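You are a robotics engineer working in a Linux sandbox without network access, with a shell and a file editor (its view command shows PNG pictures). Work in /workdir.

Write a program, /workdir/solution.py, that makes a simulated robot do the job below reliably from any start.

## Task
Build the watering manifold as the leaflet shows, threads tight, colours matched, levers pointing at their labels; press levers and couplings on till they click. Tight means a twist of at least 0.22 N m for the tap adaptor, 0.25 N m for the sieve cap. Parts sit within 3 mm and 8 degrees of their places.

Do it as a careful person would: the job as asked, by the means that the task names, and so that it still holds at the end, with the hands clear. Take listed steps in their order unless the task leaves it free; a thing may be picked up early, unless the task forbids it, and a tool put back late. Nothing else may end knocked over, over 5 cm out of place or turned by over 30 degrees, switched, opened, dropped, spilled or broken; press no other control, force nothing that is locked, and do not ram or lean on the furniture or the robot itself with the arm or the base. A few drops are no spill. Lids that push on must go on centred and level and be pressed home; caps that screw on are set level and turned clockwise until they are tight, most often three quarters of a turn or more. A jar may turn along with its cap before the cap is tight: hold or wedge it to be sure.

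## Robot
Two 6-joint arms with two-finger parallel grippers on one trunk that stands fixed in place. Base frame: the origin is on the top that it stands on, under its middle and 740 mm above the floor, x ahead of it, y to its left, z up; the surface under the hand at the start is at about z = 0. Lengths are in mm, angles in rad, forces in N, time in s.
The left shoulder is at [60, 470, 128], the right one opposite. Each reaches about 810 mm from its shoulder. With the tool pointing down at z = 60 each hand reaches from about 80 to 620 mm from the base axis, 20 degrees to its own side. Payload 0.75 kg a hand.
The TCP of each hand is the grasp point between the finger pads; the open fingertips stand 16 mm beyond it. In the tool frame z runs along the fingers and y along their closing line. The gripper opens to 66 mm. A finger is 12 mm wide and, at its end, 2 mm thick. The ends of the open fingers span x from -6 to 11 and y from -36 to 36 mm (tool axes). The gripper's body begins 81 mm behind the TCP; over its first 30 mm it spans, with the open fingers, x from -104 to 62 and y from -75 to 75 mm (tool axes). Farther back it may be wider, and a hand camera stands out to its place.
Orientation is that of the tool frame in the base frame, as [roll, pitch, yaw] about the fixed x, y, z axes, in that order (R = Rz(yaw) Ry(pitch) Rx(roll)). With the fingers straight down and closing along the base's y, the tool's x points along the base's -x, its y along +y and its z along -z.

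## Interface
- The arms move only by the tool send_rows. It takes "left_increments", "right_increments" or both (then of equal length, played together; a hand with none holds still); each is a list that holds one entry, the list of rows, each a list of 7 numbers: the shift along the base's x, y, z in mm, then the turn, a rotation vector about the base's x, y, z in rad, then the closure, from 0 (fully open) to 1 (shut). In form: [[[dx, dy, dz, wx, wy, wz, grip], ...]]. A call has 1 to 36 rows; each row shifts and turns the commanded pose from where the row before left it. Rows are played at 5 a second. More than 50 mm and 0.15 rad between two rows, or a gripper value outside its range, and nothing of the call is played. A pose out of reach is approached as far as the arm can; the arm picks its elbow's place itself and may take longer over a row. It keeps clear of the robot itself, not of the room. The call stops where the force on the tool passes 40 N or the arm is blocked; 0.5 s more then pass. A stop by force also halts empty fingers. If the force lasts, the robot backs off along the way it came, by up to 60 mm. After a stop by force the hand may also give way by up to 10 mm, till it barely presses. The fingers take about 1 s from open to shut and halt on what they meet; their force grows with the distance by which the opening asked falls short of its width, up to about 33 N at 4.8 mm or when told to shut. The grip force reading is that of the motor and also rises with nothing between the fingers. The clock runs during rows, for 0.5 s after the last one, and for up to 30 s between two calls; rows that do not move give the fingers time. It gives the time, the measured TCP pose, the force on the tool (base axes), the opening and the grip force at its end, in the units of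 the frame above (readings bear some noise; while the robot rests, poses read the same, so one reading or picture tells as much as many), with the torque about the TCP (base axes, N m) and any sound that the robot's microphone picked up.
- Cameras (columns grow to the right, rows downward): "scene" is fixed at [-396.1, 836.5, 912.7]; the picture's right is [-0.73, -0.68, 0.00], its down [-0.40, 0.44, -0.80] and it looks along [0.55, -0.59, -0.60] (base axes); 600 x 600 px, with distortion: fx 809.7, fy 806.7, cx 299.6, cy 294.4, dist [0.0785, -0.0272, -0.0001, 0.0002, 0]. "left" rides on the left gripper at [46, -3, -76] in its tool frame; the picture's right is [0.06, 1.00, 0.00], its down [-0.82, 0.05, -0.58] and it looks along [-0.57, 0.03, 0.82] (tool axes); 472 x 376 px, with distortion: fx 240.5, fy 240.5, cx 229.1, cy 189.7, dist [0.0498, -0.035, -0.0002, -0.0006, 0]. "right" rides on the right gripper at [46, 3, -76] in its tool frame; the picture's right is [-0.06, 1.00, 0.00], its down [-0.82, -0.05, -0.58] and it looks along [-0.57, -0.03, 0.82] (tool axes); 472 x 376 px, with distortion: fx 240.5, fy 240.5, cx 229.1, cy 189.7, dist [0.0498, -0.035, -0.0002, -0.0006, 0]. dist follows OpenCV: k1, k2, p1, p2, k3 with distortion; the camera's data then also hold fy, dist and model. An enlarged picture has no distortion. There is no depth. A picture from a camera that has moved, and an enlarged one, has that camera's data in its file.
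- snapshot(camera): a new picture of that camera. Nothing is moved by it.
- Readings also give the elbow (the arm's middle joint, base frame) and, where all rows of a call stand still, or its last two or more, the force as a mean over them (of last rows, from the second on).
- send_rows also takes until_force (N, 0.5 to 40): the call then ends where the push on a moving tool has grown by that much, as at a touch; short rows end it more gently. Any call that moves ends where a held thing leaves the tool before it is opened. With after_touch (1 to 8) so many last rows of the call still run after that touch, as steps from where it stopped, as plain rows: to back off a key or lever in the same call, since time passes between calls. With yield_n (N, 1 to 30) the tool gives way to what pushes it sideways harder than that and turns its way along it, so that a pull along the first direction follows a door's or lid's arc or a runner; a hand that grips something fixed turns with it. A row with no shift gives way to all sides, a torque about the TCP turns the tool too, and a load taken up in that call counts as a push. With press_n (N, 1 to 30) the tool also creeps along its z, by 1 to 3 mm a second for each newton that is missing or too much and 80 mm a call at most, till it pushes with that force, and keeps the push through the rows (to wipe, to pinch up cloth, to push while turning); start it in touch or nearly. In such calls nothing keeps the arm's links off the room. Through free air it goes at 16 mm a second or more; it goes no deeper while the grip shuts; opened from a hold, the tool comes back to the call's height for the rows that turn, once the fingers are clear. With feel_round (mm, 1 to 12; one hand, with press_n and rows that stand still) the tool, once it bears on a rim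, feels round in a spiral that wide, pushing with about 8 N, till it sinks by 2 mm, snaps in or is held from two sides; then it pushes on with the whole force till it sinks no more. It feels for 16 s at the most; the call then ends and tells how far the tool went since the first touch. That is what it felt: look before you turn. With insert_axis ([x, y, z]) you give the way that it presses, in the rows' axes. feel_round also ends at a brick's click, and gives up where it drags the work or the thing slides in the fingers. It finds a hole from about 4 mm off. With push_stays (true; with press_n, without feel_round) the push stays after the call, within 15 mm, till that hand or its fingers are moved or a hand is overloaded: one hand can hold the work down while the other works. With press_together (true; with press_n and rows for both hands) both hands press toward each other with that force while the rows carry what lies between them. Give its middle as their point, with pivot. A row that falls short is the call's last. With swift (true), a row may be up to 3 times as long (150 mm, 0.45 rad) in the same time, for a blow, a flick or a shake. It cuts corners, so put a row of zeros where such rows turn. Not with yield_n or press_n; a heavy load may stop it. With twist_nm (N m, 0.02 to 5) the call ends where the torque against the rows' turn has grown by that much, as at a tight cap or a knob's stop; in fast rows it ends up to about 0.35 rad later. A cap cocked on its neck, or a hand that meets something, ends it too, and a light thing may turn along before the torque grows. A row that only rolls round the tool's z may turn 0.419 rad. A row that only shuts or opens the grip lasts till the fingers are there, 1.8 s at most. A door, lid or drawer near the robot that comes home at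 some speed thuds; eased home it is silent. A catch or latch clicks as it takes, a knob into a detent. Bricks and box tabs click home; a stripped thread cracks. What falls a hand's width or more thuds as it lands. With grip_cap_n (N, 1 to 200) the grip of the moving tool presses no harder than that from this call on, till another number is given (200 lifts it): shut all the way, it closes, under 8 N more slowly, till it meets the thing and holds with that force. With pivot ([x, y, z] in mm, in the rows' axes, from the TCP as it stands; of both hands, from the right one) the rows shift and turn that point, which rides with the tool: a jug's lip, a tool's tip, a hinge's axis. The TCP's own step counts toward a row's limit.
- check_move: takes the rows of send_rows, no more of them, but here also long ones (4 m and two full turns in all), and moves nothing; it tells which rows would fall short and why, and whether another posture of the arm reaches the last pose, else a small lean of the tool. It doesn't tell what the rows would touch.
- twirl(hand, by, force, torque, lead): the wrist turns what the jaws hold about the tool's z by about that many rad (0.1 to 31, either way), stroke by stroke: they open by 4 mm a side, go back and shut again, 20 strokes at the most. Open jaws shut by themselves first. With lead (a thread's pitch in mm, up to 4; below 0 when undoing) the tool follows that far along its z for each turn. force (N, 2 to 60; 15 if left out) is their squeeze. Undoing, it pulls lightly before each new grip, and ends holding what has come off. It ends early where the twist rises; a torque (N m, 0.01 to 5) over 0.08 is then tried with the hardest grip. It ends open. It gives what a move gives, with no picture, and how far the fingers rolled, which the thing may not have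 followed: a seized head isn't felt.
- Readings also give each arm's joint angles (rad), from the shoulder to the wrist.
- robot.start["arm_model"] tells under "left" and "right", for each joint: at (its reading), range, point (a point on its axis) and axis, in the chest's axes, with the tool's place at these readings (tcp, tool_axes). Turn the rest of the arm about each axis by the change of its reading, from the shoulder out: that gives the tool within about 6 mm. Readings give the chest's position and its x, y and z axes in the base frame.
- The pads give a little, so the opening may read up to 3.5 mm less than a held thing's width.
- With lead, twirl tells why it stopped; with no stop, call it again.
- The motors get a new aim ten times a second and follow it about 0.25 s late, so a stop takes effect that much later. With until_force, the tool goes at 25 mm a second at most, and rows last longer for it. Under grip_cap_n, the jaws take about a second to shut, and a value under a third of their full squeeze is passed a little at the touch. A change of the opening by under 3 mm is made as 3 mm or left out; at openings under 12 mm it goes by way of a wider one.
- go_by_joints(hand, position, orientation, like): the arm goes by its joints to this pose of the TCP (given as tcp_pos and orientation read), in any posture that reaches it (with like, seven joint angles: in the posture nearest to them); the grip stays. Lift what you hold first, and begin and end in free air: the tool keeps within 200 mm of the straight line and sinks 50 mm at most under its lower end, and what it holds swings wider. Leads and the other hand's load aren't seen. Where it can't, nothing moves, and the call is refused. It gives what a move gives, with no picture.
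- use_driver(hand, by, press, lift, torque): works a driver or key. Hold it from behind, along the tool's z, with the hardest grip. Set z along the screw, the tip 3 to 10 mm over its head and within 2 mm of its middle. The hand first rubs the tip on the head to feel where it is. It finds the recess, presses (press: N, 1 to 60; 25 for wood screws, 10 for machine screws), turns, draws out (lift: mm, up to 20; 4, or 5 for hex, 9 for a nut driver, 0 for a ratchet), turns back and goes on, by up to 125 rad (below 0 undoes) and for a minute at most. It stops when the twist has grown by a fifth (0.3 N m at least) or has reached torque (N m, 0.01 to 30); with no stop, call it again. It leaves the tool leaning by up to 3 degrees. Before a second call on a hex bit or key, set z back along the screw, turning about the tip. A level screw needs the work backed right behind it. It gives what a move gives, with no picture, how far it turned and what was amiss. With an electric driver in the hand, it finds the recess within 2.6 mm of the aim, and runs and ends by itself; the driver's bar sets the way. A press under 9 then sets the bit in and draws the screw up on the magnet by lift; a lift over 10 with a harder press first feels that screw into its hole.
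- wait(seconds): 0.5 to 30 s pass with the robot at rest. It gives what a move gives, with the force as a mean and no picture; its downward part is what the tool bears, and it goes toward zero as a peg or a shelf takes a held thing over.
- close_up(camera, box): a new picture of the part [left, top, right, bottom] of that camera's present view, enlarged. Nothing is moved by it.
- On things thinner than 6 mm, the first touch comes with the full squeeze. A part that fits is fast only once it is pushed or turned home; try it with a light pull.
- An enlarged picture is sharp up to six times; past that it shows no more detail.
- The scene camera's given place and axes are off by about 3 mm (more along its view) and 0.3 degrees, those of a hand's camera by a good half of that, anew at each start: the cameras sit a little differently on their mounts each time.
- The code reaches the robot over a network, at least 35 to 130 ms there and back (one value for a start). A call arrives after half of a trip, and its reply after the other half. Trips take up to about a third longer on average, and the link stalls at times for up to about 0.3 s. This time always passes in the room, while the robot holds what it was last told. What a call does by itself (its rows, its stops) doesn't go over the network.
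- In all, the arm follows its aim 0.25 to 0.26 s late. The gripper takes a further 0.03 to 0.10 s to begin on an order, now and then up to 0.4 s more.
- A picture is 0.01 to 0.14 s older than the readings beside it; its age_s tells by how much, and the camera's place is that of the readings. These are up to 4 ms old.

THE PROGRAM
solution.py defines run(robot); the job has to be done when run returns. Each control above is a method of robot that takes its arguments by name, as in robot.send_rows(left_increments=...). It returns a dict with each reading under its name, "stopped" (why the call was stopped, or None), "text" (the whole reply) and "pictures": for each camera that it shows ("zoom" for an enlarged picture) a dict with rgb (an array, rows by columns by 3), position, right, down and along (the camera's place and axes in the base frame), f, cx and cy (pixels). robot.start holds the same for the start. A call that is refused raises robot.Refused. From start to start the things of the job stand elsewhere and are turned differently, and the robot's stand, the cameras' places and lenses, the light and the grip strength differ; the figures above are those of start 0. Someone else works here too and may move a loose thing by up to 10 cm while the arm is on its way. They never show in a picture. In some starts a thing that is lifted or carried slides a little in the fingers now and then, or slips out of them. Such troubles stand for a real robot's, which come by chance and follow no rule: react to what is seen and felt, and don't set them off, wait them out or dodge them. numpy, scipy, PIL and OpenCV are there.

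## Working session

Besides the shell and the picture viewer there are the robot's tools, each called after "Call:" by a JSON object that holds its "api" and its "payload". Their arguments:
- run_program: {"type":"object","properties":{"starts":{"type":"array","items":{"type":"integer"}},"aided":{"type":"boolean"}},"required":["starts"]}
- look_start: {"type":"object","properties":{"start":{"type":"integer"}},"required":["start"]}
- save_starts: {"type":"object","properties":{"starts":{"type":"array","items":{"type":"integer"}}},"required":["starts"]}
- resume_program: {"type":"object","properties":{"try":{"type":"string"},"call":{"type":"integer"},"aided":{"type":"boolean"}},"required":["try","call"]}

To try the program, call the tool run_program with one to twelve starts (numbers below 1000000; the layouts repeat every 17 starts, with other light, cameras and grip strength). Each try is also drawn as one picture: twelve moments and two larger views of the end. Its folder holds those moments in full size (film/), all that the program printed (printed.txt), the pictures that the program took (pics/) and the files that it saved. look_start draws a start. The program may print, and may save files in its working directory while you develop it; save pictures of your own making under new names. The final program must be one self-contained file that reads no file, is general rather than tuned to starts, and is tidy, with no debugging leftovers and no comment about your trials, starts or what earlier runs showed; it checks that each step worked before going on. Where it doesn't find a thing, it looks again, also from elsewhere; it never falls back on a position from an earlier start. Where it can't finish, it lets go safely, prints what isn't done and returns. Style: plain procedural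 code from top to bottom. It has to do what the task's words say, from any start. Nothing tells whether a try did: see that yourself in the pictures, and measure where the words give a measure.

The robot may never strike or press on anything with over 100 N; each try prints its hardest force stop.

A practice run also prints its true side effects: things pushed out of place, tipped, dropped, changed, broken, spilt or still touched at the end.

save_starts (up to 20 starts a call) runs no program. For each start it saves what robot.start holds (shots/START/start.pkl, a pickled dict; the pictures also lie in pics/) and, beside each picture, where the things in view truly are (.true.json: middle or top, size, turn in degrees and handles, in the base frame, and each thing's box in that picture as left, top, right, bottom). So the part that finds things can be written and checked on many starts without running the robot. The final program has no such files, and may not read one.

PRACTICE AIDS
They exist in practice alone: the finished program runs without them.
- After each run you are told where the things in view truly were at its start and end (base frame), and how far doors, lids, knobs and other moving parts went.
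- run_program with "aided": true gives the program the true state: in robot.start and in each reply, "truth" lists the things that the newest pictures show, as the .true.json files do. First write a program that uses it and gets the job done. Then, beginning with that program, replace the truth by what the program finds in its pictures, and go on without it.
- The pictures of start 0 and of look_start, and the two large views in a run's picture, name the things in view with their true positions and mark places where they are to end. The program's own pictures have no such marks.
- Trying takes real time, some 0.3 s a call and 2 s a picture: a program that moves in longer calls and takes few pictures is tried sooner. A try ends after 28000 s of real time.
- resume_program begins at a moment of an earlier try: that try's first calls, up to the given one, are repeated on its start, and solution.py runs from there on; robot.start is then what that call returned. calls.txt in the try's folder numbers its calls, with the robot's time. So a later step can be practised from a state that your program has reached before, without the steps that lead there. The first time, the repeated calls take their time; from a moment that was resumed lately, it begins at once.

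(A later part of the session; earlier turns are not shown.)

```bash
cd /workdir; cat src/c_vision.py src/d_arms.py
```

```text
# ---------------------------------------------------------------- pictures

def make_view(picture, lighting, wide):
    """A picture without distortion, with the camera's pose and the colour measures of its pixels.

    lighting gathers how bright and of what tint the wood of the table looks in this camera's wide views.
    """
    rgb = picture["rgb"].astype(np.float32)
    logs = np.log(cv2.GaussianBlur(rgb, (0, 0), 1.0) + 4)
    warm, cool = logs[..., 0] - logs[..., 1], logs[..., 2] - logs[..., 1]
    light = np.exp(logs).mean(2)
    wood = (warm > 0.13) & (warm < 0.36) & (cool > -0.33) & (cool < -0.13) & (light > 45)
    shown = [[float(np.median(measure[wood])) for measure in (light, warm, cool)]] if wood.mean() > 0.12 else []
    lighting += shown * wide
    level, *tint = np.median(lighting or [WOOD], axis=0).tolist()
    level = min(max(shown[0][0], 0.8 * level), 1.2 * level) if shown else level
    excess = np.clip(np.subtract(tint, WOOD[1:]), -0.07, 0.07).astype(np.float32)
    axes = np.array([picture["right"], picture["down"], picture["along"]]).T
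    return {"rgb": rgb, "light": light / level, "warm": warm - excess[0], "cool": cool - excess[1], "maps": {},
            "camera": pose(picture["position"], Rotation.from_matrix(axes).as_matrix()),
            "f": picture["f"], "centre": np.array([picture["cx"], picture["cy"]]),
            "size": np.array(rgb.shape[1::-1])}


def ramp(values, zero, one):
    return np.clip((values - zero) / (one - zero), 0, 1)


def likeness(view, colour):
    """How much each pixel looks like a material, from 0 to 1."""
    if colour not in view["maps"]:
        warm, cool, light = view["warm"], view["cool"], view["light"]
        strength, hue = np.hypot(warm, cool), np.degrees(np.arctan2(cool, warm))
        if colour in HUES:
            low, high, weak, strong = HUES[colour]
            result = ramp(hue, low - 5, low + 3) * ramp(hue, high + 5, high - 3) * ramp(strength, weak, strong)
        elif colour in SHADES:
            low, high = SHADES[colour]
            result = np.maximum(ramp(0.7 * (warm - cool), 0.28, 0.17) * ramp(strength, 0.42, 0.28),
                                ramp(light, 0.36, 0.24) * ramp(strength, 0.7, 0.5))
            result *= ramp(light, 0.8 * low - 0.01, 1.15 * low) * ramp(light, 1.25 * high, 0.9 * high)
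        elif colour == "mesh":
            result = ramp(light, 0.35, 0.55) * ramp(strength, 0.55, 0.4)
        elif colour == "bore":
            result = ramp(warm, 0.05, -0.1) * ramp(np.log(light), np.log(0.9), np.log(0.2))
        elif colour == "board":
            result = ramp(cool, -0.3, -0.4) * ramp(cool, -0.8, -0.65) * ramp(warm, 0.03, 0.13) * ramp(warm, 0.48, 0.38)
        else:
            result = ramp(0.7 * (warm - cool), 0.14, 0.25) * ramp(strength, 0.6, 0.48) * ramp(warm, 0.02, 0.1)
        view["maps"][colour] = result.astype(np.float32)
    return view["maps"][colour]


def project(view, points):
    local = apply(inverse(view["camera"]), points)
    return local[..., :2] / np.maximum(local[..., 2:], 1.0) * view["f"] + view["centre"]


def rays(view, pixels):
    flat = (np.asarray(pixels, float) - view["centre"]) / view["f"]
    return unit(np.concatenate([flat, np.ones_like(flat[..., :1])], -1)) @ view["camera"][:3, :3].T


def on_plane(view, pixels, height):
    eye, ways = view["camera"][:3, 3], rays(view, pixels)
    return eye + ways * ((height - eye[2]) / np.minimum(ways[..., 2:], -1e-3))


def sample(image, pixels):
    pixels = np.asarray(pixels, np.float32).reshape(len(pixels), -1, 2)
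    return cv2.remap(image, pixels[..., 0], pixels[..., 1], cv2.INTER_LINEAR, borderMode=cv2.BORDER_REPLICATE)


def cast(view, pixels, bodies):
    """The first solid of the bodies, (solids, pose) each, behind each pixel: its number (or -1) and distance."""
    ways = rays(view, pixels)
    first, depth, number = np.full(len(ways), -1), np.full(len(ways), 1e6), -1
    for solids, place in bodies:
        eye, local = apply(inverse(place), view["camera"][:3, 3]), ways @ place[:3, :3]
        for part in solids:
            number += 1
            toward = part["middle"] - eye
            near = np.flatnonzero(toward @ toward - np.maximum(local @ toward, 0) ** 2 < part["radius"] ** 2)
            if len(near):
                normals = part["planes"][:, :3]
                slopes = local[near] @ normals.T
                steps = -(normals @ eye + part["planes"][:, 3]) / np.where(abs(slopes) < 1e-9, 1e-9, slopes)
                enter = np.where(slopes <= -1e-9, steps, 0).max(1)
                hit = (enter < np.where(slopes > -1e-9, steps, 1e6).min(1)) & (enter < depth[near])
                first[near[hit]], depth[near[hit]] = number, enter[hit]
    return first, depth


def outline(view, solids, place, others, spacing=6.0):
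    """Points on those outlines of a body's solids that should show as a change of colour."""
    points, normals, owners = [], [], []
    eye, ahead = view["camera"][:3, 3], view["camera"][:3, 2]
    for number, part in enumerate(solids):
        corners = apply(place, part["points"])
        corners = corners[(corners - eye) @ ahead > 12]
        if part["colour"] in ("unknown", "mesh") or len(corners) < 4:
            continue
        flat = project(view, corners)
        if (flat.max(0) < 0).any() or (flat.min(0) > view["size"]).any():
            continue
        ring = cv2.convexHull(flat.astype(np.float32), returnPoints=False)[:, 0]
        ring = np.append(ring, ring[0])
        sides = np.diff(flat[ring], axis=0)
        along = np.append(0, np.cumsum(np.linalg.norm(sides, axis=1)))
        count = int(np.clip(along[-1] / spacing, 8, 160))
        where = np.interp((np.arange(count) + 0.5) * along[-1] / count, along, np.arange(len(ring)))
        side = np.minimum(where.astype(int), len(sides) - 1)
        share = (where - side)[:, None]
        points.append(corners[ring[side]] * (1 - share) + corners[ring[side + 1]] * share)
        normals.append(unit(sides[side] @ [[0, -1], [1, 0]]))
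        owners.append(np.full(count, number))
    if not points:
        return np.zeros((0, 3)), np.zeros((0, 2)), np.zeros(0, str), np.zeros(0, int)
    points, normals, owners = np.vstack(points), np.vstack(normals), np.concatenate(owners)
    pixels = project(view, points)
    keep = ((pixels > 5) & (pixels < view["size"] - 6)).all(1)
    points, normals, owners, pixels = points[keep], normals[keep], owners[keep], pixels[keep]
    bodies = [(solids, place)] + list(others)
    colours = np.array([part["colour"] for body in bodies for part in body[0]] + ["wood"])
    first, depth = cast(view, np.vstack([pixels + step * normals for step in (-0.7, -2.5, 0.7, 3.0)]), bodies)
    first, depth = first.reshape(4, -1), depth.reshape(4, -1)
    own = colours[owners]
    keep = (first[0] == owners) & (colours[first[1]] == own)
    for outside in (2, 3):
        keep &= (colours[first[outside]] != own) & (colours[first[outside]] != "unknown")
    keep &= depth[2] > np.linalg.norm(points - eye, axis=1) - 2.5
    return points[keep], normals[keep], own[keep], owners[keep]


def edge_scores(view, pixels, normals, colours, offsets, gap=2.0):
    """How plainly each outline point's colour ends there, with the point moved by each of its offsets."""
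    scores = np.zeros(offsets.shape[:2], np.float32)
    for colour in np.unique(colours):
        rows = colours == colour
        image = likeness(view, colour)
        if gap > 2:
            image = cv2.GaussianBlur(image, (0, 0), gap / 2)
        spots, step = pixels[rows, None] + offsets[rows], gap * normals[rows, None]
        scores[rows] = (sample(image, spots - step) - sample(image, spots + step)) * (2.0 if colour == "bore" else 1.0)
    return scores


def best_shift(view, points, normals, colours, reach, finest=1.0):
    """The shift of an outline in the picture that suits it best, and how well it then suits."""
    pixels, shift, score = project(view, points), np.zeros(2), 0.0
    while True:
        step = max(reach / 8, finest)
        grid = shift + step * np.mgrid[-8:9, -8:9].reshape(2, -1).T
        scores = edge_scores(view, pixels, normals, colours, np.broadcast_to(grid, (len(pixels), len(grid), 2)),
                             max(2.0, step)).mean(0)
        shift, score = grid[scores.argmax()], scores.max()
        if step == finest:
            return shift, score
        reach = 1.5 * step


def find_edges(view, pixels, normals, colours, reach):
    """How far outward each outline point lies from the picture's edge, and whether it has one."""
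    steps = np.arange(-reach, reach + 0.1, 0.5)
    scores = edge_scores(view, pixels, normals, colours, normals[:, None] * steps[None, :, None])
    scores = cv2.blur(scores, (3, 1))
    best = (scores * (1 - 0.35 * (steps / reach) ** 2)).argmax(1)
    offsets, strength = steps[best], scores[np.arange(len(best)), best]
    across = np.arange(-3.5, 3.6, 0.5)
    for _ in range(2):
        line = pixels[:, None] + normals[:, None] * (offsets[:, None] + across)[..., None]
        profile = sum(sample(view["rgb"], line + k * (normals @ [[0, 1], [-1, 0]])[:, None]) for k in (-2, -1, 0, 1, 2)) / 5
        inside, outside = profile[:, :3].mean(1), profile[:, -3:].mean(1)
        change = inside - outside
        share = ((profile[:, 3:-3] - outside[:, None]) * change[:, None]).sum(2) / ((change ** 2).sum(1)[:, None] + 1)
        offsets = offsets + np.clip(np.clip(share, -0.2, 1.2).sum(1) * 0.5 - 2.25, -1.5, 1.5)
    return offsets, (strength > 0.25) & (np.linalg.norm(change, axis=1) > 9)


def fit(view, solids, start, others, spread, about=None, reach=6.0):
    """Moves a body from its expected pose till its outline lies on the picture's edges.

    spread tells how far it may shift along and turn about the axes of the pose `about`, and reach how far
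    off it may be in the picture. Returns the pose, the share of the outline that was met, and what the
    picture tells of the six freedoms (an information matrix).
    """
    about = start if about is None else about
    spread, state = np.maximum(spread, 1e-5), np.zeros(6)
    place, share, information = start, 0.0, np.zeros((6, 6))
    for span in [reach] * (reach > 6) + [wide for wide in (14.0, 9.0) if wide < reach] + [6.0, 4.0, 3.0, 2.0]:
        whole = span == reach > 6
        points, normals, colours, _ = outline(view, solids, place, others)
        if len(points) < 12:
            return place, 0.0, np.zeros((6, 6))
        pixels, local = project(view, points), apply(inverse(place), points)
        if whole:
            offsets, found = normals @ best_shift(view, points, normals, colours, span)[0], np.ones(len(points), bool)
        else:
            offsets, found = find_edges(view, pixels, normals, colours, span)
        goal = (pixels * normals).sum(1) + offsets
        for _ in range(5):
            def misses(values):
                moved = about @ pose(values[:3], turn(values[3:])) @ inverse(about) @ start
                return (project(view, apply(moved, local)) * normals).sum(1) - goal
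            miss = misses(state)
            slopes = np.array([misses(state + step) - miss for step in np.eye(6) * 1e-4]).T / 1e-4
            weights = found / (1 + (miss / (span / 3.5)) ** 2) ** 2 * 3 / min(span, 12) ** 2
            information = slopes.T @ (slopes * weights[:, None])
            state = state - np.linalg.solve(information + np.diag(spread ** -2.0),
                                            slopes.T @ (weights * miss) + state / spread ** 2)
        place = about @ pose(state[:3], turn(state[3:])) @ inverse(about) @ start
        share = float((found & (abs(misses(state)) < 1.5)).mean())
    return place, share, information



# ---------------------------------------------------------------- the arms

JOINT_AXES = (Z, Y, Y, Z, Y, Z)
LINKS = np.array([(0, 0, 0), (60, 0, 300), (0, 0, 0), (0, 0, 300), (0, 0, 0), (0, 0, 200)], float)
# The joints' ranges for working, and how far beyond these they may go in passing.
LOWEST = np.array([-2.6, -1.6, 0.5, -2.0, 0.35, -2.85])
HIGHEST = np.array([2.6, 1.17, 2.85, 2.0, 2.15, 2.85])
SPARE = np.array([0.1, 0.02, 0.1, 0.3, 0.02, 0.15])
# How far each joint's aim must lead it before it moves, how far it droops, and its stiffness (N mm a rad).
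FRICTION = np.array([2.0, 11.0, 5.5, 1.5, 1.5, 1.5]) * 1e-3
DROOP = np.array([0, -16, -8, 0, 0, 0]) * 1e-3
STIFFNESS = np.array([43, 265, 227, 10, 37, 10]) * 1e3
# An upward force reading (N) that the joints' friction alone doesn't give.
TOUCH = 6.5
# How far a travelling hand keeps from things, except near a tight start or goal.
BERTH = 25.0


class Trouble(Exception):
    """A step did not go as it should."""


def make_arm(robot, hand):
    chest = pose(robot.start["chest position"], np.transpose(robot.start["chest axes"]))
    arm = SimpleNamespace(hand=hand, shoulder=apply(chest, robot.start["arm_model"][hand]["point"][1]),
                          errors=np.zeros(13), slack=np.zeros(6), opening=66.0, load=None)
    read(arm, robot.start)
    arm.first_reading, arm.keep_out = arm.reading, (KEEP_OUT, pose(arm.shoulder * [1, 1, 0]))
    arm.aim = arm.parking = pose(arm.shoulder * [1, 1, 0] + [250, 0, 280], DOWN)
    read(arm, robot.go_by_joints(hand=hand, position=arm.aim[:3, 3].tolist(), orientation=[np.pi, 0, np.pi]))
    return arm


def read(arm, reply):
    arm.reading = pose(reply[arm.hand + "_tcp_pos"],
                       Rotation.from_euler("xyz", reply[arm.hand + "_orientation"]).as_matrix())
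    arm.joints = angles(arm, arm.reading)
    arm.width = reply[arm.hand + "_grip_width"]
    arm.push, arm.twist = reply[arm.hand + "_ft_force"][2], reply[arm.hand + "_moment"][2]


def links(arm, joints):
    """The tool's pose at these joint angles, and how each joint shifts the tool."""
    place, points, axes = pose(arm.shoulder), [], []
    for angle, axis, link in zip(joints, JOINT_AXES, LINKS):
        points.append(place[:3, 3])
        axes.append(place[:3, :3] @ axis)
        place = place @ pose(axes=turn(axis * angle)) @ pose(link)
    return place, np.cross(axes, place[:3, 3] - points)


def tool_pose(arm, joints=None, errors=None):
    """Where the tool truly is: errors holds the joints' offsets, the camera's on its mount, and the height's."""
    joints, errors = arm.joints if joints is None else joints, arm.errors if errors is None else errors
    return shifted(links(arm, joints + errors[:6])[0], errors[12] * Z)


def mount(errors):
    return pose(errors[6:9], turn(errors[9:12]))


def angles(arm, tool):
    """The joint angles for a pose of the tool, with the elbow up."""
    wrist = apply(tool, -LINKS[5]) - arm.shoulder
    upper, lower, crook = length(LINKS[1]), length(LINKS[3]), np.arctan2(LINKS[1, 0], LINKS[1, 2])
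    bend = np.arccos(np.clip((wrist @ wrist - upper ** 2 - lower ** 2) / (2 * upper * lower), -1, 1))
    slope = np.arctan2(length(wrist[:2]), wrist[2]) - np.arctan2(lower * np.sin(bend), upper + lower * np.cos(bend))
    rest = turn(-Y * (slope + bend)) @ turn(-Z * heading(wrist)) @ tool[:3, :3]
    return np.array([heading(wrist), slope - crook, bend + crook, heading(rest[:, 2]),
                     np.arccos(np.clip(rest[2, 2], -1, 1)), np.arctan2(rest[2, 1], -rest[2, 0])])


def joints_for(arm, tool):
    """The joint readings at which the tool truly has this pose."""
    return angles(arm, shifted(tool, -arm.errors[12] * Z)) - arm.errors[:6]


def reachable(arm, tool, margin=0.0):
    joints = joints_for(arm, tool)
    return bool(((joints > LOWEST + margin) & (joints < HIGHEST - margin)).all())


def send(job, arm, aims, touching):
    """Leads the motors' aim through these joint angles, a row for each."""
    rows, marks, last = [], [], arm.joints + arm.slack
    droop = angles(arm, arm.aim) - last
    for aim in aims:
        here, arm.aim = arm.aim, links(arm, aim + droop)[0]
        step = np.append(arm.aim[:3, 3] - here[:3, 3], turn_of(arm.aim[:3, :3] @ here[:3, :3].T))
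        count = int(max(length(step[:3]) / 48, length(step[3:]) / 0.145)) + 1
        rows += [(step / count).tolist() + [float(1 - arm.opening / 66)]] * count
        marks += list(np.linspace(last, aim, count + 1)[1:])
        last = aim
    for first in range(0, len(rows), 36):
        reply = job.robot.send_rows(**{arm.hand + "_increments": [rows[first:first + 36]]})
        read(arm, reply)
        for sound in re.findall("snap|click|pop", str(reply.get("heard"))):
            job.clicked = sound != "pop"
        if reply["stopped"] or "out of reach" in reply["text"]:
            arm.aim, arm.slack = links(arm, arm.joints + DROOP)[0], np.zeros(6)
            raise Trouble(f"the {arm.hand} arm stopped: {reply['stopped'] or 'out of reach'}")
        lead = marks[min(first + 36, len(rows)) - 1] - arm.joints
        arm.slack = lead if touching or arm.push > TOUCH else np.clip(lead, -FRICTION, FRICTION)


def follow(job, arm, path, touching=False):
    """Moves the tool through these poses, each joint's aim leading it by what its friction takes."""
    joints, slack, aims = arm.joints, np.clip(arm.slack, -FRICTION, FRICTION), []
    for tool in path:
        change = joints_for(arm, tool) - joints
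        moving = abs(change) > 6e-4
        joints, slack = joints + change * moving, np.where(moving, np.sign(change) * FRICTION, slack)
        aims.append(joints + slack)
    send(job, arm, aims, touching)


def blend(first, second, share):
    axes = turn(share * turn_of(second[:3, :3] @ first[:3, :3].T)) @ first[:3, :3]
    return pose(first[:3, 3] + share * (second[:3, 3] - first[:3, 3]), axes)


def paced(corners, pace):
    """Poses along straight legs through the corners, starting and ending gently, at most pace mm apart."""
    legs = [max(length(b[:3, 3] - a[:3, 3]) / pace, length(turn_of(b[:3, :3] @ a[:3, :3].T)) / 0.12, 1e-6)
            for a, b in zip(corners, corners[1:])]
    count = int(sum(legs) + 2.2)
    speeds = np.minimum(np.minimum(np.arange(count) + 1, count - np.arange(count)) / 3, 1) * np.ones(count)
    places = np.interp(np.cumsum(speeds) / speeds.sum() * sum(legs), np.append(0, np.cumsum(legs)), range(len(corners)))
    starts = np.minimum(places.astype(int), len(legs) - 1)
    return [blend(corners[i], corners[i + 1], place - i) for i, place in zip(starts, places)]


def move(job, arm, goal, pace=20.0, touching=False):
    follow(job, arm, paced([tool_pose(arm), goal], pace), touching)


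def creep(job, arm, goal, touching=False):
    """A small step toward a pose. The big joints stick, so the wrist makes up for their least changes."""
    goal = blend(tool_pose(arm), goal, 0.75)
    change = joints_for(arm, goal) - arm.joints
    change[:3] *= abs(change[:3]) > 0.002
    rest = goal[:3, 3] - tool_pose(arm, arm.joints + change)[:3, 3]
    change[3:5] += np.linalg.lstsq(links(arm, arm.joints)[1][3:5].T, rest, rcond=None)[0]
    follow(job, arm, [tool_pose(arm, arm.joints + change)] * 2, touching)


def settle(job, arm, goal):
    """Brings the tool to a pose in free air, and corrects what it misses that by."""
    move(job, arm, goal)
    for _ in range(4):
        miss = apply(inverse(tool_pose(arm)), goal[:3, 3])
        if length(miss[:2]) < 1.0 and abs(miss[2]) < 1.5 or arm.push > TOUCH:
            return
        creep(job, arm, goal)


def bearing(arm, tool, force):
    """The motors' aim with which the tool, held up at this pose, pushes down with this force."""
    joints = joints_for(arm, tool)
    give = links(arm, joints)[1] @ (-force * Z) / STIFFNESS
    return joints + give + np.clip(give * 4, -FRICTION, FRICTION)


def ease_off(job, arm):
    """Takes the push and the twist off what the tool touches, without ever pulling on it."""
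    leads = np.linspace(arm.slack, np.clip(arm.slack, -FRICTION / 2, FRICTION / 2), 4)[1:]
    send(job, arm, arm.joints + leads, True)


def set_opening(job, arm, opening, touching=False):
    arm.opening = float(np.clip(opening, 0, 66))
    send(job, arm, [arm.joints + arm.slack], touching)


def gap(balls, bodies, limit=40.0):
    """How far these balls keep from the bodies, (solids, pose) each; below 0 where they reach into one."""
    for solids, place in bodies:
        local, sizes = apply(inverse(place), balls[:, :3]), balls[:, 3]
        middles, radii = np.array([part["middle"] for part in solids]), np.array([part["radius"] for part in solids])
        near = cdist(middles, local) < radii[:, None] + sizes + max(limit, 0)
        for number in np.flatnonzero(near.any(1)):
            planes, rows = solids[number]["planes"], near[number]
            limit = min(limit, ((local[rows] @ planes[:, :3].T + planes[:, 3]).max(1) - sizes[rows]).min())
    return limit


def swept(balls, tools):
    """Balls that ride with the tool, at all these poses of it."""
    return np.vstack([np.column_stack([apply(tool, balls[:, :3]), balls[:, 3]]) for tool in tools])


def bodies_of(job, *without):
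    """All that stands on the table, but for these parts and those in the hands."""
    skipped = list(without) + [arm.load for arm in job.arms.values()]
    parts = [(part.solids, part.place) for part in job.parts if not any(part is other for other in skipped)]
    return parts + list(job.fixtures.values())


def within_reach(arm, tool):
    """This pose or, where the arm can't pass through it, the least lean about the tool's tip at which it can; else None."""
    axis = unit(np.cross(tool[:3, 2], tool[:3, 3] - arm.shoulder))
    leant = (pose(tool[:3, 3], turn(axis * lean) @ tool[:3, :3]) for lean in sorted(np.arange(-20, 21) / 40, key=abs))
    return next((near for near in leant if reachable(arm, near, -SPARE)), None)


def raised(arm, tool, height, way=Z):
    """The pose that lies this far along a way from the tool's, or as far as the arm's reach allows."""
    poses = (within_reach(arm, shifted(tool, way * step)) for step in np.arange(height, 0, -5))
    return next((up for up in poses if up is not None), tool)


def swing(arm, start, goal, height, radius):
    """The corners of a way that rises to a height, draws in to a radius about the shoulder and swings over; or None."""
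    tops = [raised(arm, end, max(height - end[2, 3], 0)) for end in (start, goal)]
    polar = [np.array([heading(out), min(length(out[:2]), radius), max(out[2], height - arm.shoulder[2])])
             for out in (top[:3, 3] - arm.shoulder for top in tops)]
    spots = [arm.shoulder + [out * np.cos(angle), out * np.sin(angle), up] for angle, out, up in polar]
    inner = [within_reach(arm, pose(spot, top[:3, :3])) for spot, top in zip(spots, tops)]
    if any(corner is None for corner in inner):
        return None
    joints, arc = [joints_for(arm, corner) for corner in inner], []
    for share in np.linspace(0, 1, int(max(abs(joints[1] - joints[0]) / [0.12, 0.25, 0.25, 0.4, 0.4, 0.4])) + 2):
        angle, out, up = polar[0] + share * (polar[1] - polar[0])
        axes = tool_pose(arm, joints[0] + share * (joints[1] - joints[0]))[:3, :3]
        arc.append(within_reach(arm, pose(arm.shoulder + [out * np.cos(angle), out * np.sin(angle), up], axes)))
    return None if any(corner is None for corner in arc) else [start, tops[0], *arc, tops[1], goal]


def travel(job, arm, goal):
    """Takes the hand, with what it holds, to a pose by the lowest and most direct way that is clear."""
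    balls, bodies, start = hand_balls(max(arm.width, arm.opening)), bodies_of(job) + [arm.keep_out], tool_pose(arm)
    if arm.load:
        corners = apply(arm.load.in_hand, corners_of(arm.load.solids)[::7])
        balls = np.vstack([balls, np.column_stack([corners, np.ones(len(corners))])])
    at_ends = gap(swept(balls, [start, goal]), bodies) - 2
    best, best_room = None, -np.inf
    for height, radius in [(h, r) for h in (110, 150, 190, 230) for r in (900, 480, 400, 320)] + [(320, 400)]:
        corners = best_room < BERTH and swing(arm, start, goal, height, radius)
        if corners:
            way = paced(corners, 18)
            from_ends = cdist([tool[:3, 3] for tool in way], [start[:3, 3], goal[:3, 3]]).min(1)
            passing = swept(balls, way)
            passing[:, 3] -= np.repeat(np.maximum(BERTH - at_ends - 0.2 * from_ends, 0), len(balls))
            room = gap(passing, bodies, BERTH)
            if room > best_room:
                best, best_room = corners, room
    if best is None or gap(swept(balls, paced(best, 18)), bodies, 0) < min(at_ends, 0):
        raise Trouble(f"no clear way for the {arm.hand} arm")
    follow(job, arm, paced(best, 36))


def park(job, arm):
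    if length(arm.parking[:3, 3] - tool_pose(arm)[:3, 3]) > 40:
        travel(job, arm, arm.parking)


def take_turn(job, hand):
    """The arm that is to work next, with the other one out of its way."""
    park(job, job.arms[OTHER[hand]])
    return job.arms[hand]
```

```bash
cd /workdir; cat src/e_find.py
```

```text
# ---------------------------------------------------------------- finding the board and calibrating the arms

# Views of the board for the calibration: turn about the vertical, lean about x and y, distance.
CALIBRATION_VIEWS = [(0, 0, 0, 300), (0, 0, 0, 215), (0.7, 0, 0, 220), (1.4, 0, 0, 230), (1.1, 0.3, 0.1, 240),
                     (0.2, -0.3, -0.3, 230), (-0.6, 0.25, -0.2, 230), (-1.4, 0, 0, 225), (-1.0, -0.25, 0.15, 290),
                     (-0.1, 0.1, 0.25, 230)]


def picture(job, camera, box=None):
    """A view from a camera, placed by the calibration. Its "hand" holds what that camera's hand hides."""
    height, width = job.robot.start["pictures"][camera]["rgb"].shape[:2]
    reply = job.robot.close_up(camera=camera, box=box or [0, 0, width, height])
    view = make_view(reply["pictures"]["zoom"], job.lighting.setdefault(camera, []), box is None)
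    view["hand"] = []
    if camera in job.arms:
        arm = job.arms[camera]
        view["eye"] = tool_pose(arm) @ mount(arm.errors)
        view["camera"] = view["eye"] @ inverse(arm.reading) @ view["camera"]
        view["hand"] = [(finger_solids(arm.width), tool_pose(arm))]
    return view


def zoom(job, camera, middle, radius):
    """An enlarged view of what lies within a radius of a point, or None where that is out of the camera's sight."""
    data = job.robot.start["pictures"][camera]
    lens = pose(data["position"], np.transpose([data["right"], data["down"], data["along"]]))
    if camera in job.arms:
        arm = job.arms[camera]
        lens = tool_pose(arm) @ mount(arm.errors) @ inverse(arm.first_reading) @ lens
    local, size = apply(inverse(lens), middle), np.array(data["rgb"].shape[1::-1])
    spot = local[:2] / max(local[2], 1) * data["f"] + [data["cx"], data["cy"]]
    if local[2] < 20 or (spot < 0).any() or (spot > size).any():
        return None
    half = size / 2 * np.clip(2 * data["f"] * radius * length(local) / local[2] ** 2 / size[1], 1 / 6, 1)
    spot = np.clip(spot, half, size - half)
    return picture(job, camera, [int(round(value)) for value in (*(spot - half), *(spot + half))])


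def cover(view, bodies, margin=0):
    """The pixels of a view that these bodies cover."""
    mask = np.zeros(view["size"][::-1], np.uint8)
    for solids, place in bodies:
        for part in solids:
            corners = apply(place, part["points"])
            corners = corners[apply(inverse(view["camera"]), corners)[:, 2] > 5]
            if len(corners) > 2:
                cv2.fillConvexPoly(mask, cv2.convexHull(np.clip(project(view, corners), -2e4, 2e4).astype(np.int32)), 1)
    return cv2.dilate(mask, np.ones((2 * margin + 1,) * 2, np.uint8)) > 0


def thinned(view):
    """A view with no more in it than it takes to look for the large things."""
    maps = {colour: likeness(view, colour) for colour in ("white", "green", "clay")}
    return {"maps": maps, **{name: view[name] for name in ("camera", "f", "centre", "size", "hand")}}


def locate(views, marks, xs, ys, yaws, known=()):
    """The pose on the table at which a thing's marks suit their colours best, and how well they do."""
    grid = np.stack(np.meshgrid(xs, ys, [0.0]), -1).reshape(-1, 1, 3)
    scores = np.zeros((len(yaws), len(grid)))
    for view in views:
        hidden = cover(view, view["hand"] + list(known))
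        for colour, sign, spots in marks:
            image = np.where(hidden, 0, sign * likeness(view, colour) - 0.3 * (sign > 0))
            image = cv2.GaussianBlur(image.astype(np.float32), (0, 0), 2.0)
            image[[0, -1]], image[:, [0, -1]] = 0, 0
            for number, yaw in enumerate(yaws):
                scores[number] += sample(image, project(view, grid + np.array(spots) @ turn(Z * yaw).T)).sum(1)
    number, cell = np.unravel_index(scores.argmax(), scores.shape)
    return pose(grid[cell, 0], turn(Z * yaws[number])), scores.max() / sum(len(spots) for _, _, spots in marks)


def calibrate(job):
    """Finds the board's pose and the arms' errors that best explain all sightings of the board."""
    board = job.fixtures["board"][1]
    arm_spread = [0.02, 0.01, 0.01, 0.04, 0.03, 0.06, 2, 2, 2, 0.004, 0.004, 0.004, 3]
    spread = np.array([100, 100, 0.5] + 2 * arm_spread)

    def misses(values):
        place, result = pose((*values[:2], 0), turn(Z * values[2])), [values[3:] / spread[3:]]
        for hand, joints, seen, weight in job.sightings:
            errors = values[3:].reshape(2, -1)[HANDS.index(hand)]
            miss = inverse(tool_pose(job.arms[hand], joints, errors) @ mount(errors)) @ place @ inverse(seen)
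            result.append(weight @ np.append(miss[:3, 3], turn_of(miss)))
        return np.concatenate(result)

    first = np.concatenate([board[:2, 3], [heading(board[:3, 0])]] + [job.arms[hand].errors for hand in HANDS])
    values = least_squares(misses, first, x_scale=spread, loss="soft_l1", f_scale=3, max_nfev=6).x
    job.fixtures["board"] = (BOARD, pose((*values[:2], 0), turn(Z * values[2])))
    for hand, errors in zip(HANDS, values[3:].reshape(2, -1)):
        job.arms[hand].errors = errors


def sight_board(job, arm, view):
    """Fits the board in a hand's view and takes that into the calibration."""
    place, share = job.fixtures["board"][1], 0
    for reach in (45, 10, 6):
        place, share, information = fit(view, BOARD, place, view["hand"], [15] * 3 + [0.08] * 3, view["eye"], reach)
    if share < 0.55:
        return False
    doubt = np.linalg.inv(information + 1e-3 * np.eye(6)) + np.diag([0.2] * 3 + [0.001] * 3) ** 2
    job.sightings.append((arm.hand, arm.joints, inverse(view["eye"]) @ place, np.linalg.cholesky(np.linalg.inv(doubt)).T))
    calibrate(job)
    return True


def find_board(job, arm):
    """Looks over the table till the board is in sight, then calibrates this arm on it from several sides."""
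    side = SIDE[arm.hand]
    for x, y in ((230, 70), (230, 250), (120, 0), (330, 120), (300, 400)):
        travel(job, arm, pose((x, side * y, 280), DOWN))
        view, known = picture(job, arm.hand), job.fixtures.get("board")
        if not known:
            place, score = locate([view], BOARD_MARKS, np.arange(150, 560, 6), np.arange(-400, 400, 6), np.arange(-0.4, 0.41, 0.05))
            job.fixtures["board"] = (BOARD, place)
        if sight_board(job, arm, view):
            break
        if not known:
            del job.fixtures["board"]
    else:
        raise Trouble("the board is not to be seen")
    views = []
    for yaw, lean_x, lean_y, distance in CALIBRATION_VIEWS:
        board = job.fixtures["board"][1]
        axes = turn([lean_x, lean_y, 0]) @ turn(Z * yaw) @ DOWN
        goal = pose(apply(board, (-40, 40 + 60 * side, 30)) - axes @ (distance * unit(np.array([-0.3, 0, 1])) + [46, 0, -76]), axes)
        goal[0, 3] = min(goal[0, 3], board[0, 3] - 20)
        for _ in range(8):
            if not reachable(arm, goal, 0.1):
                goal[1, 3] += 20 * side
        if reachable(arm, goal):
            travel(job, arm, goal)
            view = picture(job, arm.hand)
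            views += [thinned(view)] * sight_board(job, arm, view)
    if len(views) < 5:
        raise Trouble(f"the {arm.hand} arm could not be calibrated")
    return views[3:]


def find_bystanders(job, views):
    """The leaflet's stand and the flower pot are tall enough to be in the gripper's way."""
    board, steps = job.fixtures["board"], np.arange(-12, 13, 3)
    x, y = board[1][:2, 3]
    for name, solids, marks, xs, ys, yaws in (
            ("leaflet", LEAFLET, LEAFLET_MARKS, (x + 50, x + 330), (y - 300, y + 300), np.arange(-0.3, 0.31, 0.05)),
            ("pot", POT, POT_MARKS, (100, 640), (-850, 850), [0.0]),
            ("tray", TRAY, TRAY_MARKS, (100, 700), (-900, 900), np.arange(-0.3, 0.31, 0.1))):
        place, score = locate(views, marks, np.arange(*xs, 10), np.arange(*ys, 12), yaws, [board])
        if score > 0.1:
            yaws = heading(place[:3, 0]) + steps / 200
            job.fixtures[name] = (solids, locate(views, marks, place[0, 3] + steps, place[1, 3] + steps, yaws, [board])[0])


# ---------------------------------------------------------------- finding the parts

COUNTS = {("sieve", "plain"): 1, ("cap", "plain"): 1, ("valve", "plain"): 4, ("adaptor", "plain"): 4,
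          **{(kind, colour): 1 for kind in ("lever", "coupling") for colour in COLOURS}}
SHAPES = {key: part_solids(*key) for key in COUNTS}
# About how high a part's middle lies over what it rests on.
PART_MIDDLE = 15.0


def corners_of(solids):
    return np.vstack([part["points"] for part in solids])


def middle_of(solids, place):
    corners = corners_of(solids)
    return apply(place, (corners.min(0) + corners.max(0)) / 2)


def resting(solids, axes, spot):
    """The pose of a part with these axes that rests on the table with its middle over a spot."""
    place = pose((0, 0, -(corners_of(solids) @ axes.T)[:, 2].min()), axes)
    return shifted(place, (np.append(spot[:2], 0) - middle_of(solids, place)) * [1, 1, 0])


def postures(kind, fallen):
    """The ways in which a part may be turned as it rests on the table."""
    yaws = [turn(Z * angle) for angle in np.arange(16) * np.pi / 8]
    if kind == "lever":
        return [yaw @ turn(X * roll) for yaw in yaws for roll in ((0, np.pi / 2, -np.pi / 2, np.pi) if fallen else (0,))]
    lying = [yaw @ turn(Y * np.pi / 2) for yaw in yaws] if fallen or kind == "coupling" else []
    return [np.eye(3)] + lying[:8 if kind == "sieve" else 16] + [turn(Y * np.pi)] * (fallen and kind != "sieve")


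def levelled(kind, axes):
    """The axes nearest to these with which a part rests on a flat top."""
    up = axes[2]
    side = np.sign(up[1]) * Y if kind == "lever" else unit(up * [1, 1, 0])
    rest = side if side @ up > abs(up[2]) else np.sign(up[2]) * Z
    return axes @ turn(unit(np.cross(rest, up)) * np.arccos(min(rest @ up, 1)))


def agreement(view, solids, place, others):
    """How well the colours inside a body's outline suit it, and how much of it is in plain view."""
    flat = project(view, apply(place, corners_of(solids)))
    pixels = flat.min(0) + np.mgrid[0.02:1:0.04, 0.02:1:0.04].reshape(2, -1).T * np.ptp(flat, axis=0)
    whole = cast(view, pixels, [(solids, place)])[0]
    pixels = pixels[(whole >= 0) & ((pixels > 0) & (pixels < view["size"] - 1)).all(1)]
    first = cast(view, pixels, [(solids, place)] + others)[0]
    values = np.concatenate([sample(likeness(view, part["colour"]), pixels[first == number])[:, 0]
                             for number, part in enumerate(solids) if (first == number).any()] + [[0]])
    return values.mean(), len(values) / max((whole >= 0).sum(), 1)


def near_to(bodies, point, distance=130):
    return [(solids, place) for solids, place in bodies if len(solids) > 3 or len(solids) == 1 or length(place[:3, 3] - point) < distance]


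def match(view, solids, start, others, spread, reach, plain=0.85, about=None):
    """Fits a part from an expected pose. Returns its pose and a score from 0 to 1."""
    about = pose(middle_of(solids, start)) if about is None else about
    place, share, _ = fit(view, solids, start, others, spread, about, reach)
    if 0.2 < share < 0.75:
        place, share, _ = fit(view, solids, place, others, spread, about, 10)
    suits, visible = agreement(view, solids, place, others)
    tested = len(outline(view, solids, place, others)[0]) / max(len(outline(view, solids, place, [])[0]), 1)
    return place, share * min(suits / 0.8, 1) * min(visible / plain, tested / (0.8 * plain), 1)


def off_plate(job, spot):
    """How far a spot lies beside the board's plate; below 0 over it."""
    return gap(np.array([(*spot[:2], PLATE_TOP / 2, 0)]), [(BOARD[:1], job.fixtures["board"][1])])


def identify(job, view, spot, keys, fallen):
    """The part that best explains what a view shows at a spot: its key, pose and score. By the board it may lie askew."""
    others = view["hand"] + near_to(bodies_of(job), spot)
    reach = 14 * view["f"] / length(spot - view["camera"][:3, 3])
    askew = fallen and off_plate(job, spot) < 25
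    trials = []
    for key in keys:
        for axes in postures(key[0], fallen):
            start = shifted(resting(SHAPES[key], axes, spot), (spot[2] - PART_MIDDLE) * Z)
            start = shifted(start, (on_plane(view, project(view, spot), middle_of(SHAPES[key], start)[2]) - spot) * [1, 1, 0])
            points, normals, colours, _ = outline(view, SHAPES[key], start, others, 10.0)
            if len(points) > 15:
                trials.append((best_shift(view, points, normals, colours, reach, reach / 20)[1], key, start))
    best = [trial[1:] for trial in sorted(trials, key=lambda trial: -trial[0])[:9 if fallen else 5]]
    spreads = [[15, 15, 2.5, 0.01, 0.01, 0.3]] + [[15, 15, 8, 0.3, 0.3, 0.3]] * bool(askew)
    results = [(key, *match(view, SHAPES[key], start, others, spread, reach, 0.7 if askew else 0.85))
               for spread in spreads for key, start in best]
    return max(results, key=lambda result: result[2], default=(None, None, 0))


def scan(job, camera, fallen=False, around=None):
    """Adds the parts that a camera sees and that are not yet known, all of them or those around a point."""
    view, tried = picture(job, camera), []
    eye = view["camera"][:3, 3]
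    for colour in ("plain",) + COLOURS:
        keys = [key for key in COUNTS if key[1] == colour]
        found = True
        while found:
            found = False
            known = [(solids[1:] if fallen and solids[0] is BOARD[0] else solids, place) for solids, place in bodies_of(job)]
            mask = (likeness(view, colour) > 0.5) & ~cover(view, view["hand"] + known, 2)
            mask = cv2.morphologyEx(mask.astype(np.uint8), cv2.MORPH_OPEN, np.ones((3, 3), np.uint8))
            _, _, stats, centres = cv2.connectedComponentsWithStats(mask)
            for area, centre in zip(stats[1:, cv2.CC_STAT_AREA], centres[1:]):
                spot = on_plane(view, centre, PART_MIDDLE + PLATE_TOP)
                if not fallen or off_plate(job, spot) > 0:
                    spot = on_plane(view, centre, PART_MIDDLE)
                way = spot - eye
                size = area * (way @ view["camera"][:3, 2]) ** 3 / length(way) / view["f"] ** 2
                if not (130 < size < 6000 and -60 < spot[0] < 720 and abs(spot[1]) < 760 and way[2] < -0.5 * length(way)):
                    continue
                if any(length(spot - other) < 5 for other in tried) or around is not None and length(spot - around) > 220:
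                    continue
                tried.append(spot)
                close = zoom(job, camera, spot, 45)
                key, place, score = identify(job, close, spot, keys, fallen) if close else (None, None, 0)
                found |= bool(score > 0.55 and note_part(job, key, place, score))
    return view


def make_part(key, place, score):
    return SimpleNamespace(key=key, kind=key[0], solids=SHAPES[key], place=place, score=score)


def note_part(job, key, place, score):
    """Keeps a sighting of a part, unless it clashes with a fixed thing or with a better sighting."""
    middle = middle_of(SHAPES[key], place)
    clashing = [part for part in job.parts if length(middle_of(part.solids, part.place) - middle) < 22]
    if gap(np.append(middle, 0)[None], job.fixtures.values()) < -4 or any(part.score > score for part in clashing):
        return False
    for part in clashing:
        forget(job, part)
    job.parts.append(make_part(key, place, score))
    return True


def forget(job, part):
    job.parts = [other for other in job.parts if other is not part]


def missing(job):
    return [key for key in COUNTS if sum(part.key == key for part in job.parts) < job.needed[key]]


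def look_from(job, arm, spot, yaw, fallen, around=None):
    """Scans the table with the tool over a spot, or as near to that as the arm reaches."""
    goal = pose((*spot[:2], 270), turn(Z * yaw) @ DOWN)
    out = unit((goal[:3, 3] - arm.shoulder) * [1, 1, 0])
    for step in (0, -25, 25, -50, 50, -75, -100, -130, -160):
        if reachable(arm, shifted(goal, step * out), 0.05):
            travel(job, arm, shifted(goal, step * out))
            return [thinned(scan(job, arm.hand, fallen, around))]
    return []


# Where a hand looks from to survey its side of the table: x, y outward, and its turn outward.
SURVEY_VIEWS = [(200, 60, 0), (310, 170, 0.1), (290, 150, 1.57), (300, 380, 1.57), (400, 400, 0), (240, 200, -2.9), (330, 560, 1.57)]
FURTHER_VIEWS = [(400, 200, -0.6), (430, 330, 0.6), (330, 330, -1.57), (180, 120, -1.57), (260, 300, 2.6), (430, 540, 0),
                 (270, 560, 2.6), (280, 380, 0), (130, 250, -1.0)]


def survey(job, hand, stations, fallen=False, thorough=True):
    """Scans from all these stations or, if not thorough, till no part is missing."""
    views = []
    for x, y, yaw in stations:
        if thorough or missing(job):
            views += look_from(job, take_turn(job, hand), (x, SIDE[hand] * y), SIDE[hand] * yaw, fallen)
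    return views


def nearest_hand(job, spot):
    return min(HANDS, key=lambda hand: length(job.arms[hand].shoulder - spot))


def search_around(job, spot):
    """Looks for what is missing near the spot where it was last known: from several sides, also if it has fallen over."""
    arm = take_turn(job, nearest_hand(job, spot))
    for swerve, fallen in ((0, False), (1.6, False), (-1.6, False), (0, True), (1.2, True), (-1.2, True)):
        if missing(job):
            yaw = heading(spot - arm.shoulder) + swerve
            look_from(job, arm, spot - turn(Z * yaw) @ (70 * X), yaw, fallen, spot)


def search_everywhere(job, fallen):
    for hand in HANDS:
        survey(job, hand, FURTHER_VIEWS + SURVEY_VIEWS * fallen, fallen, False)
    if missing(job):
        for arm in job.arms.values():
            park(job, arm)
        scan(job, "scene", fallen)
```

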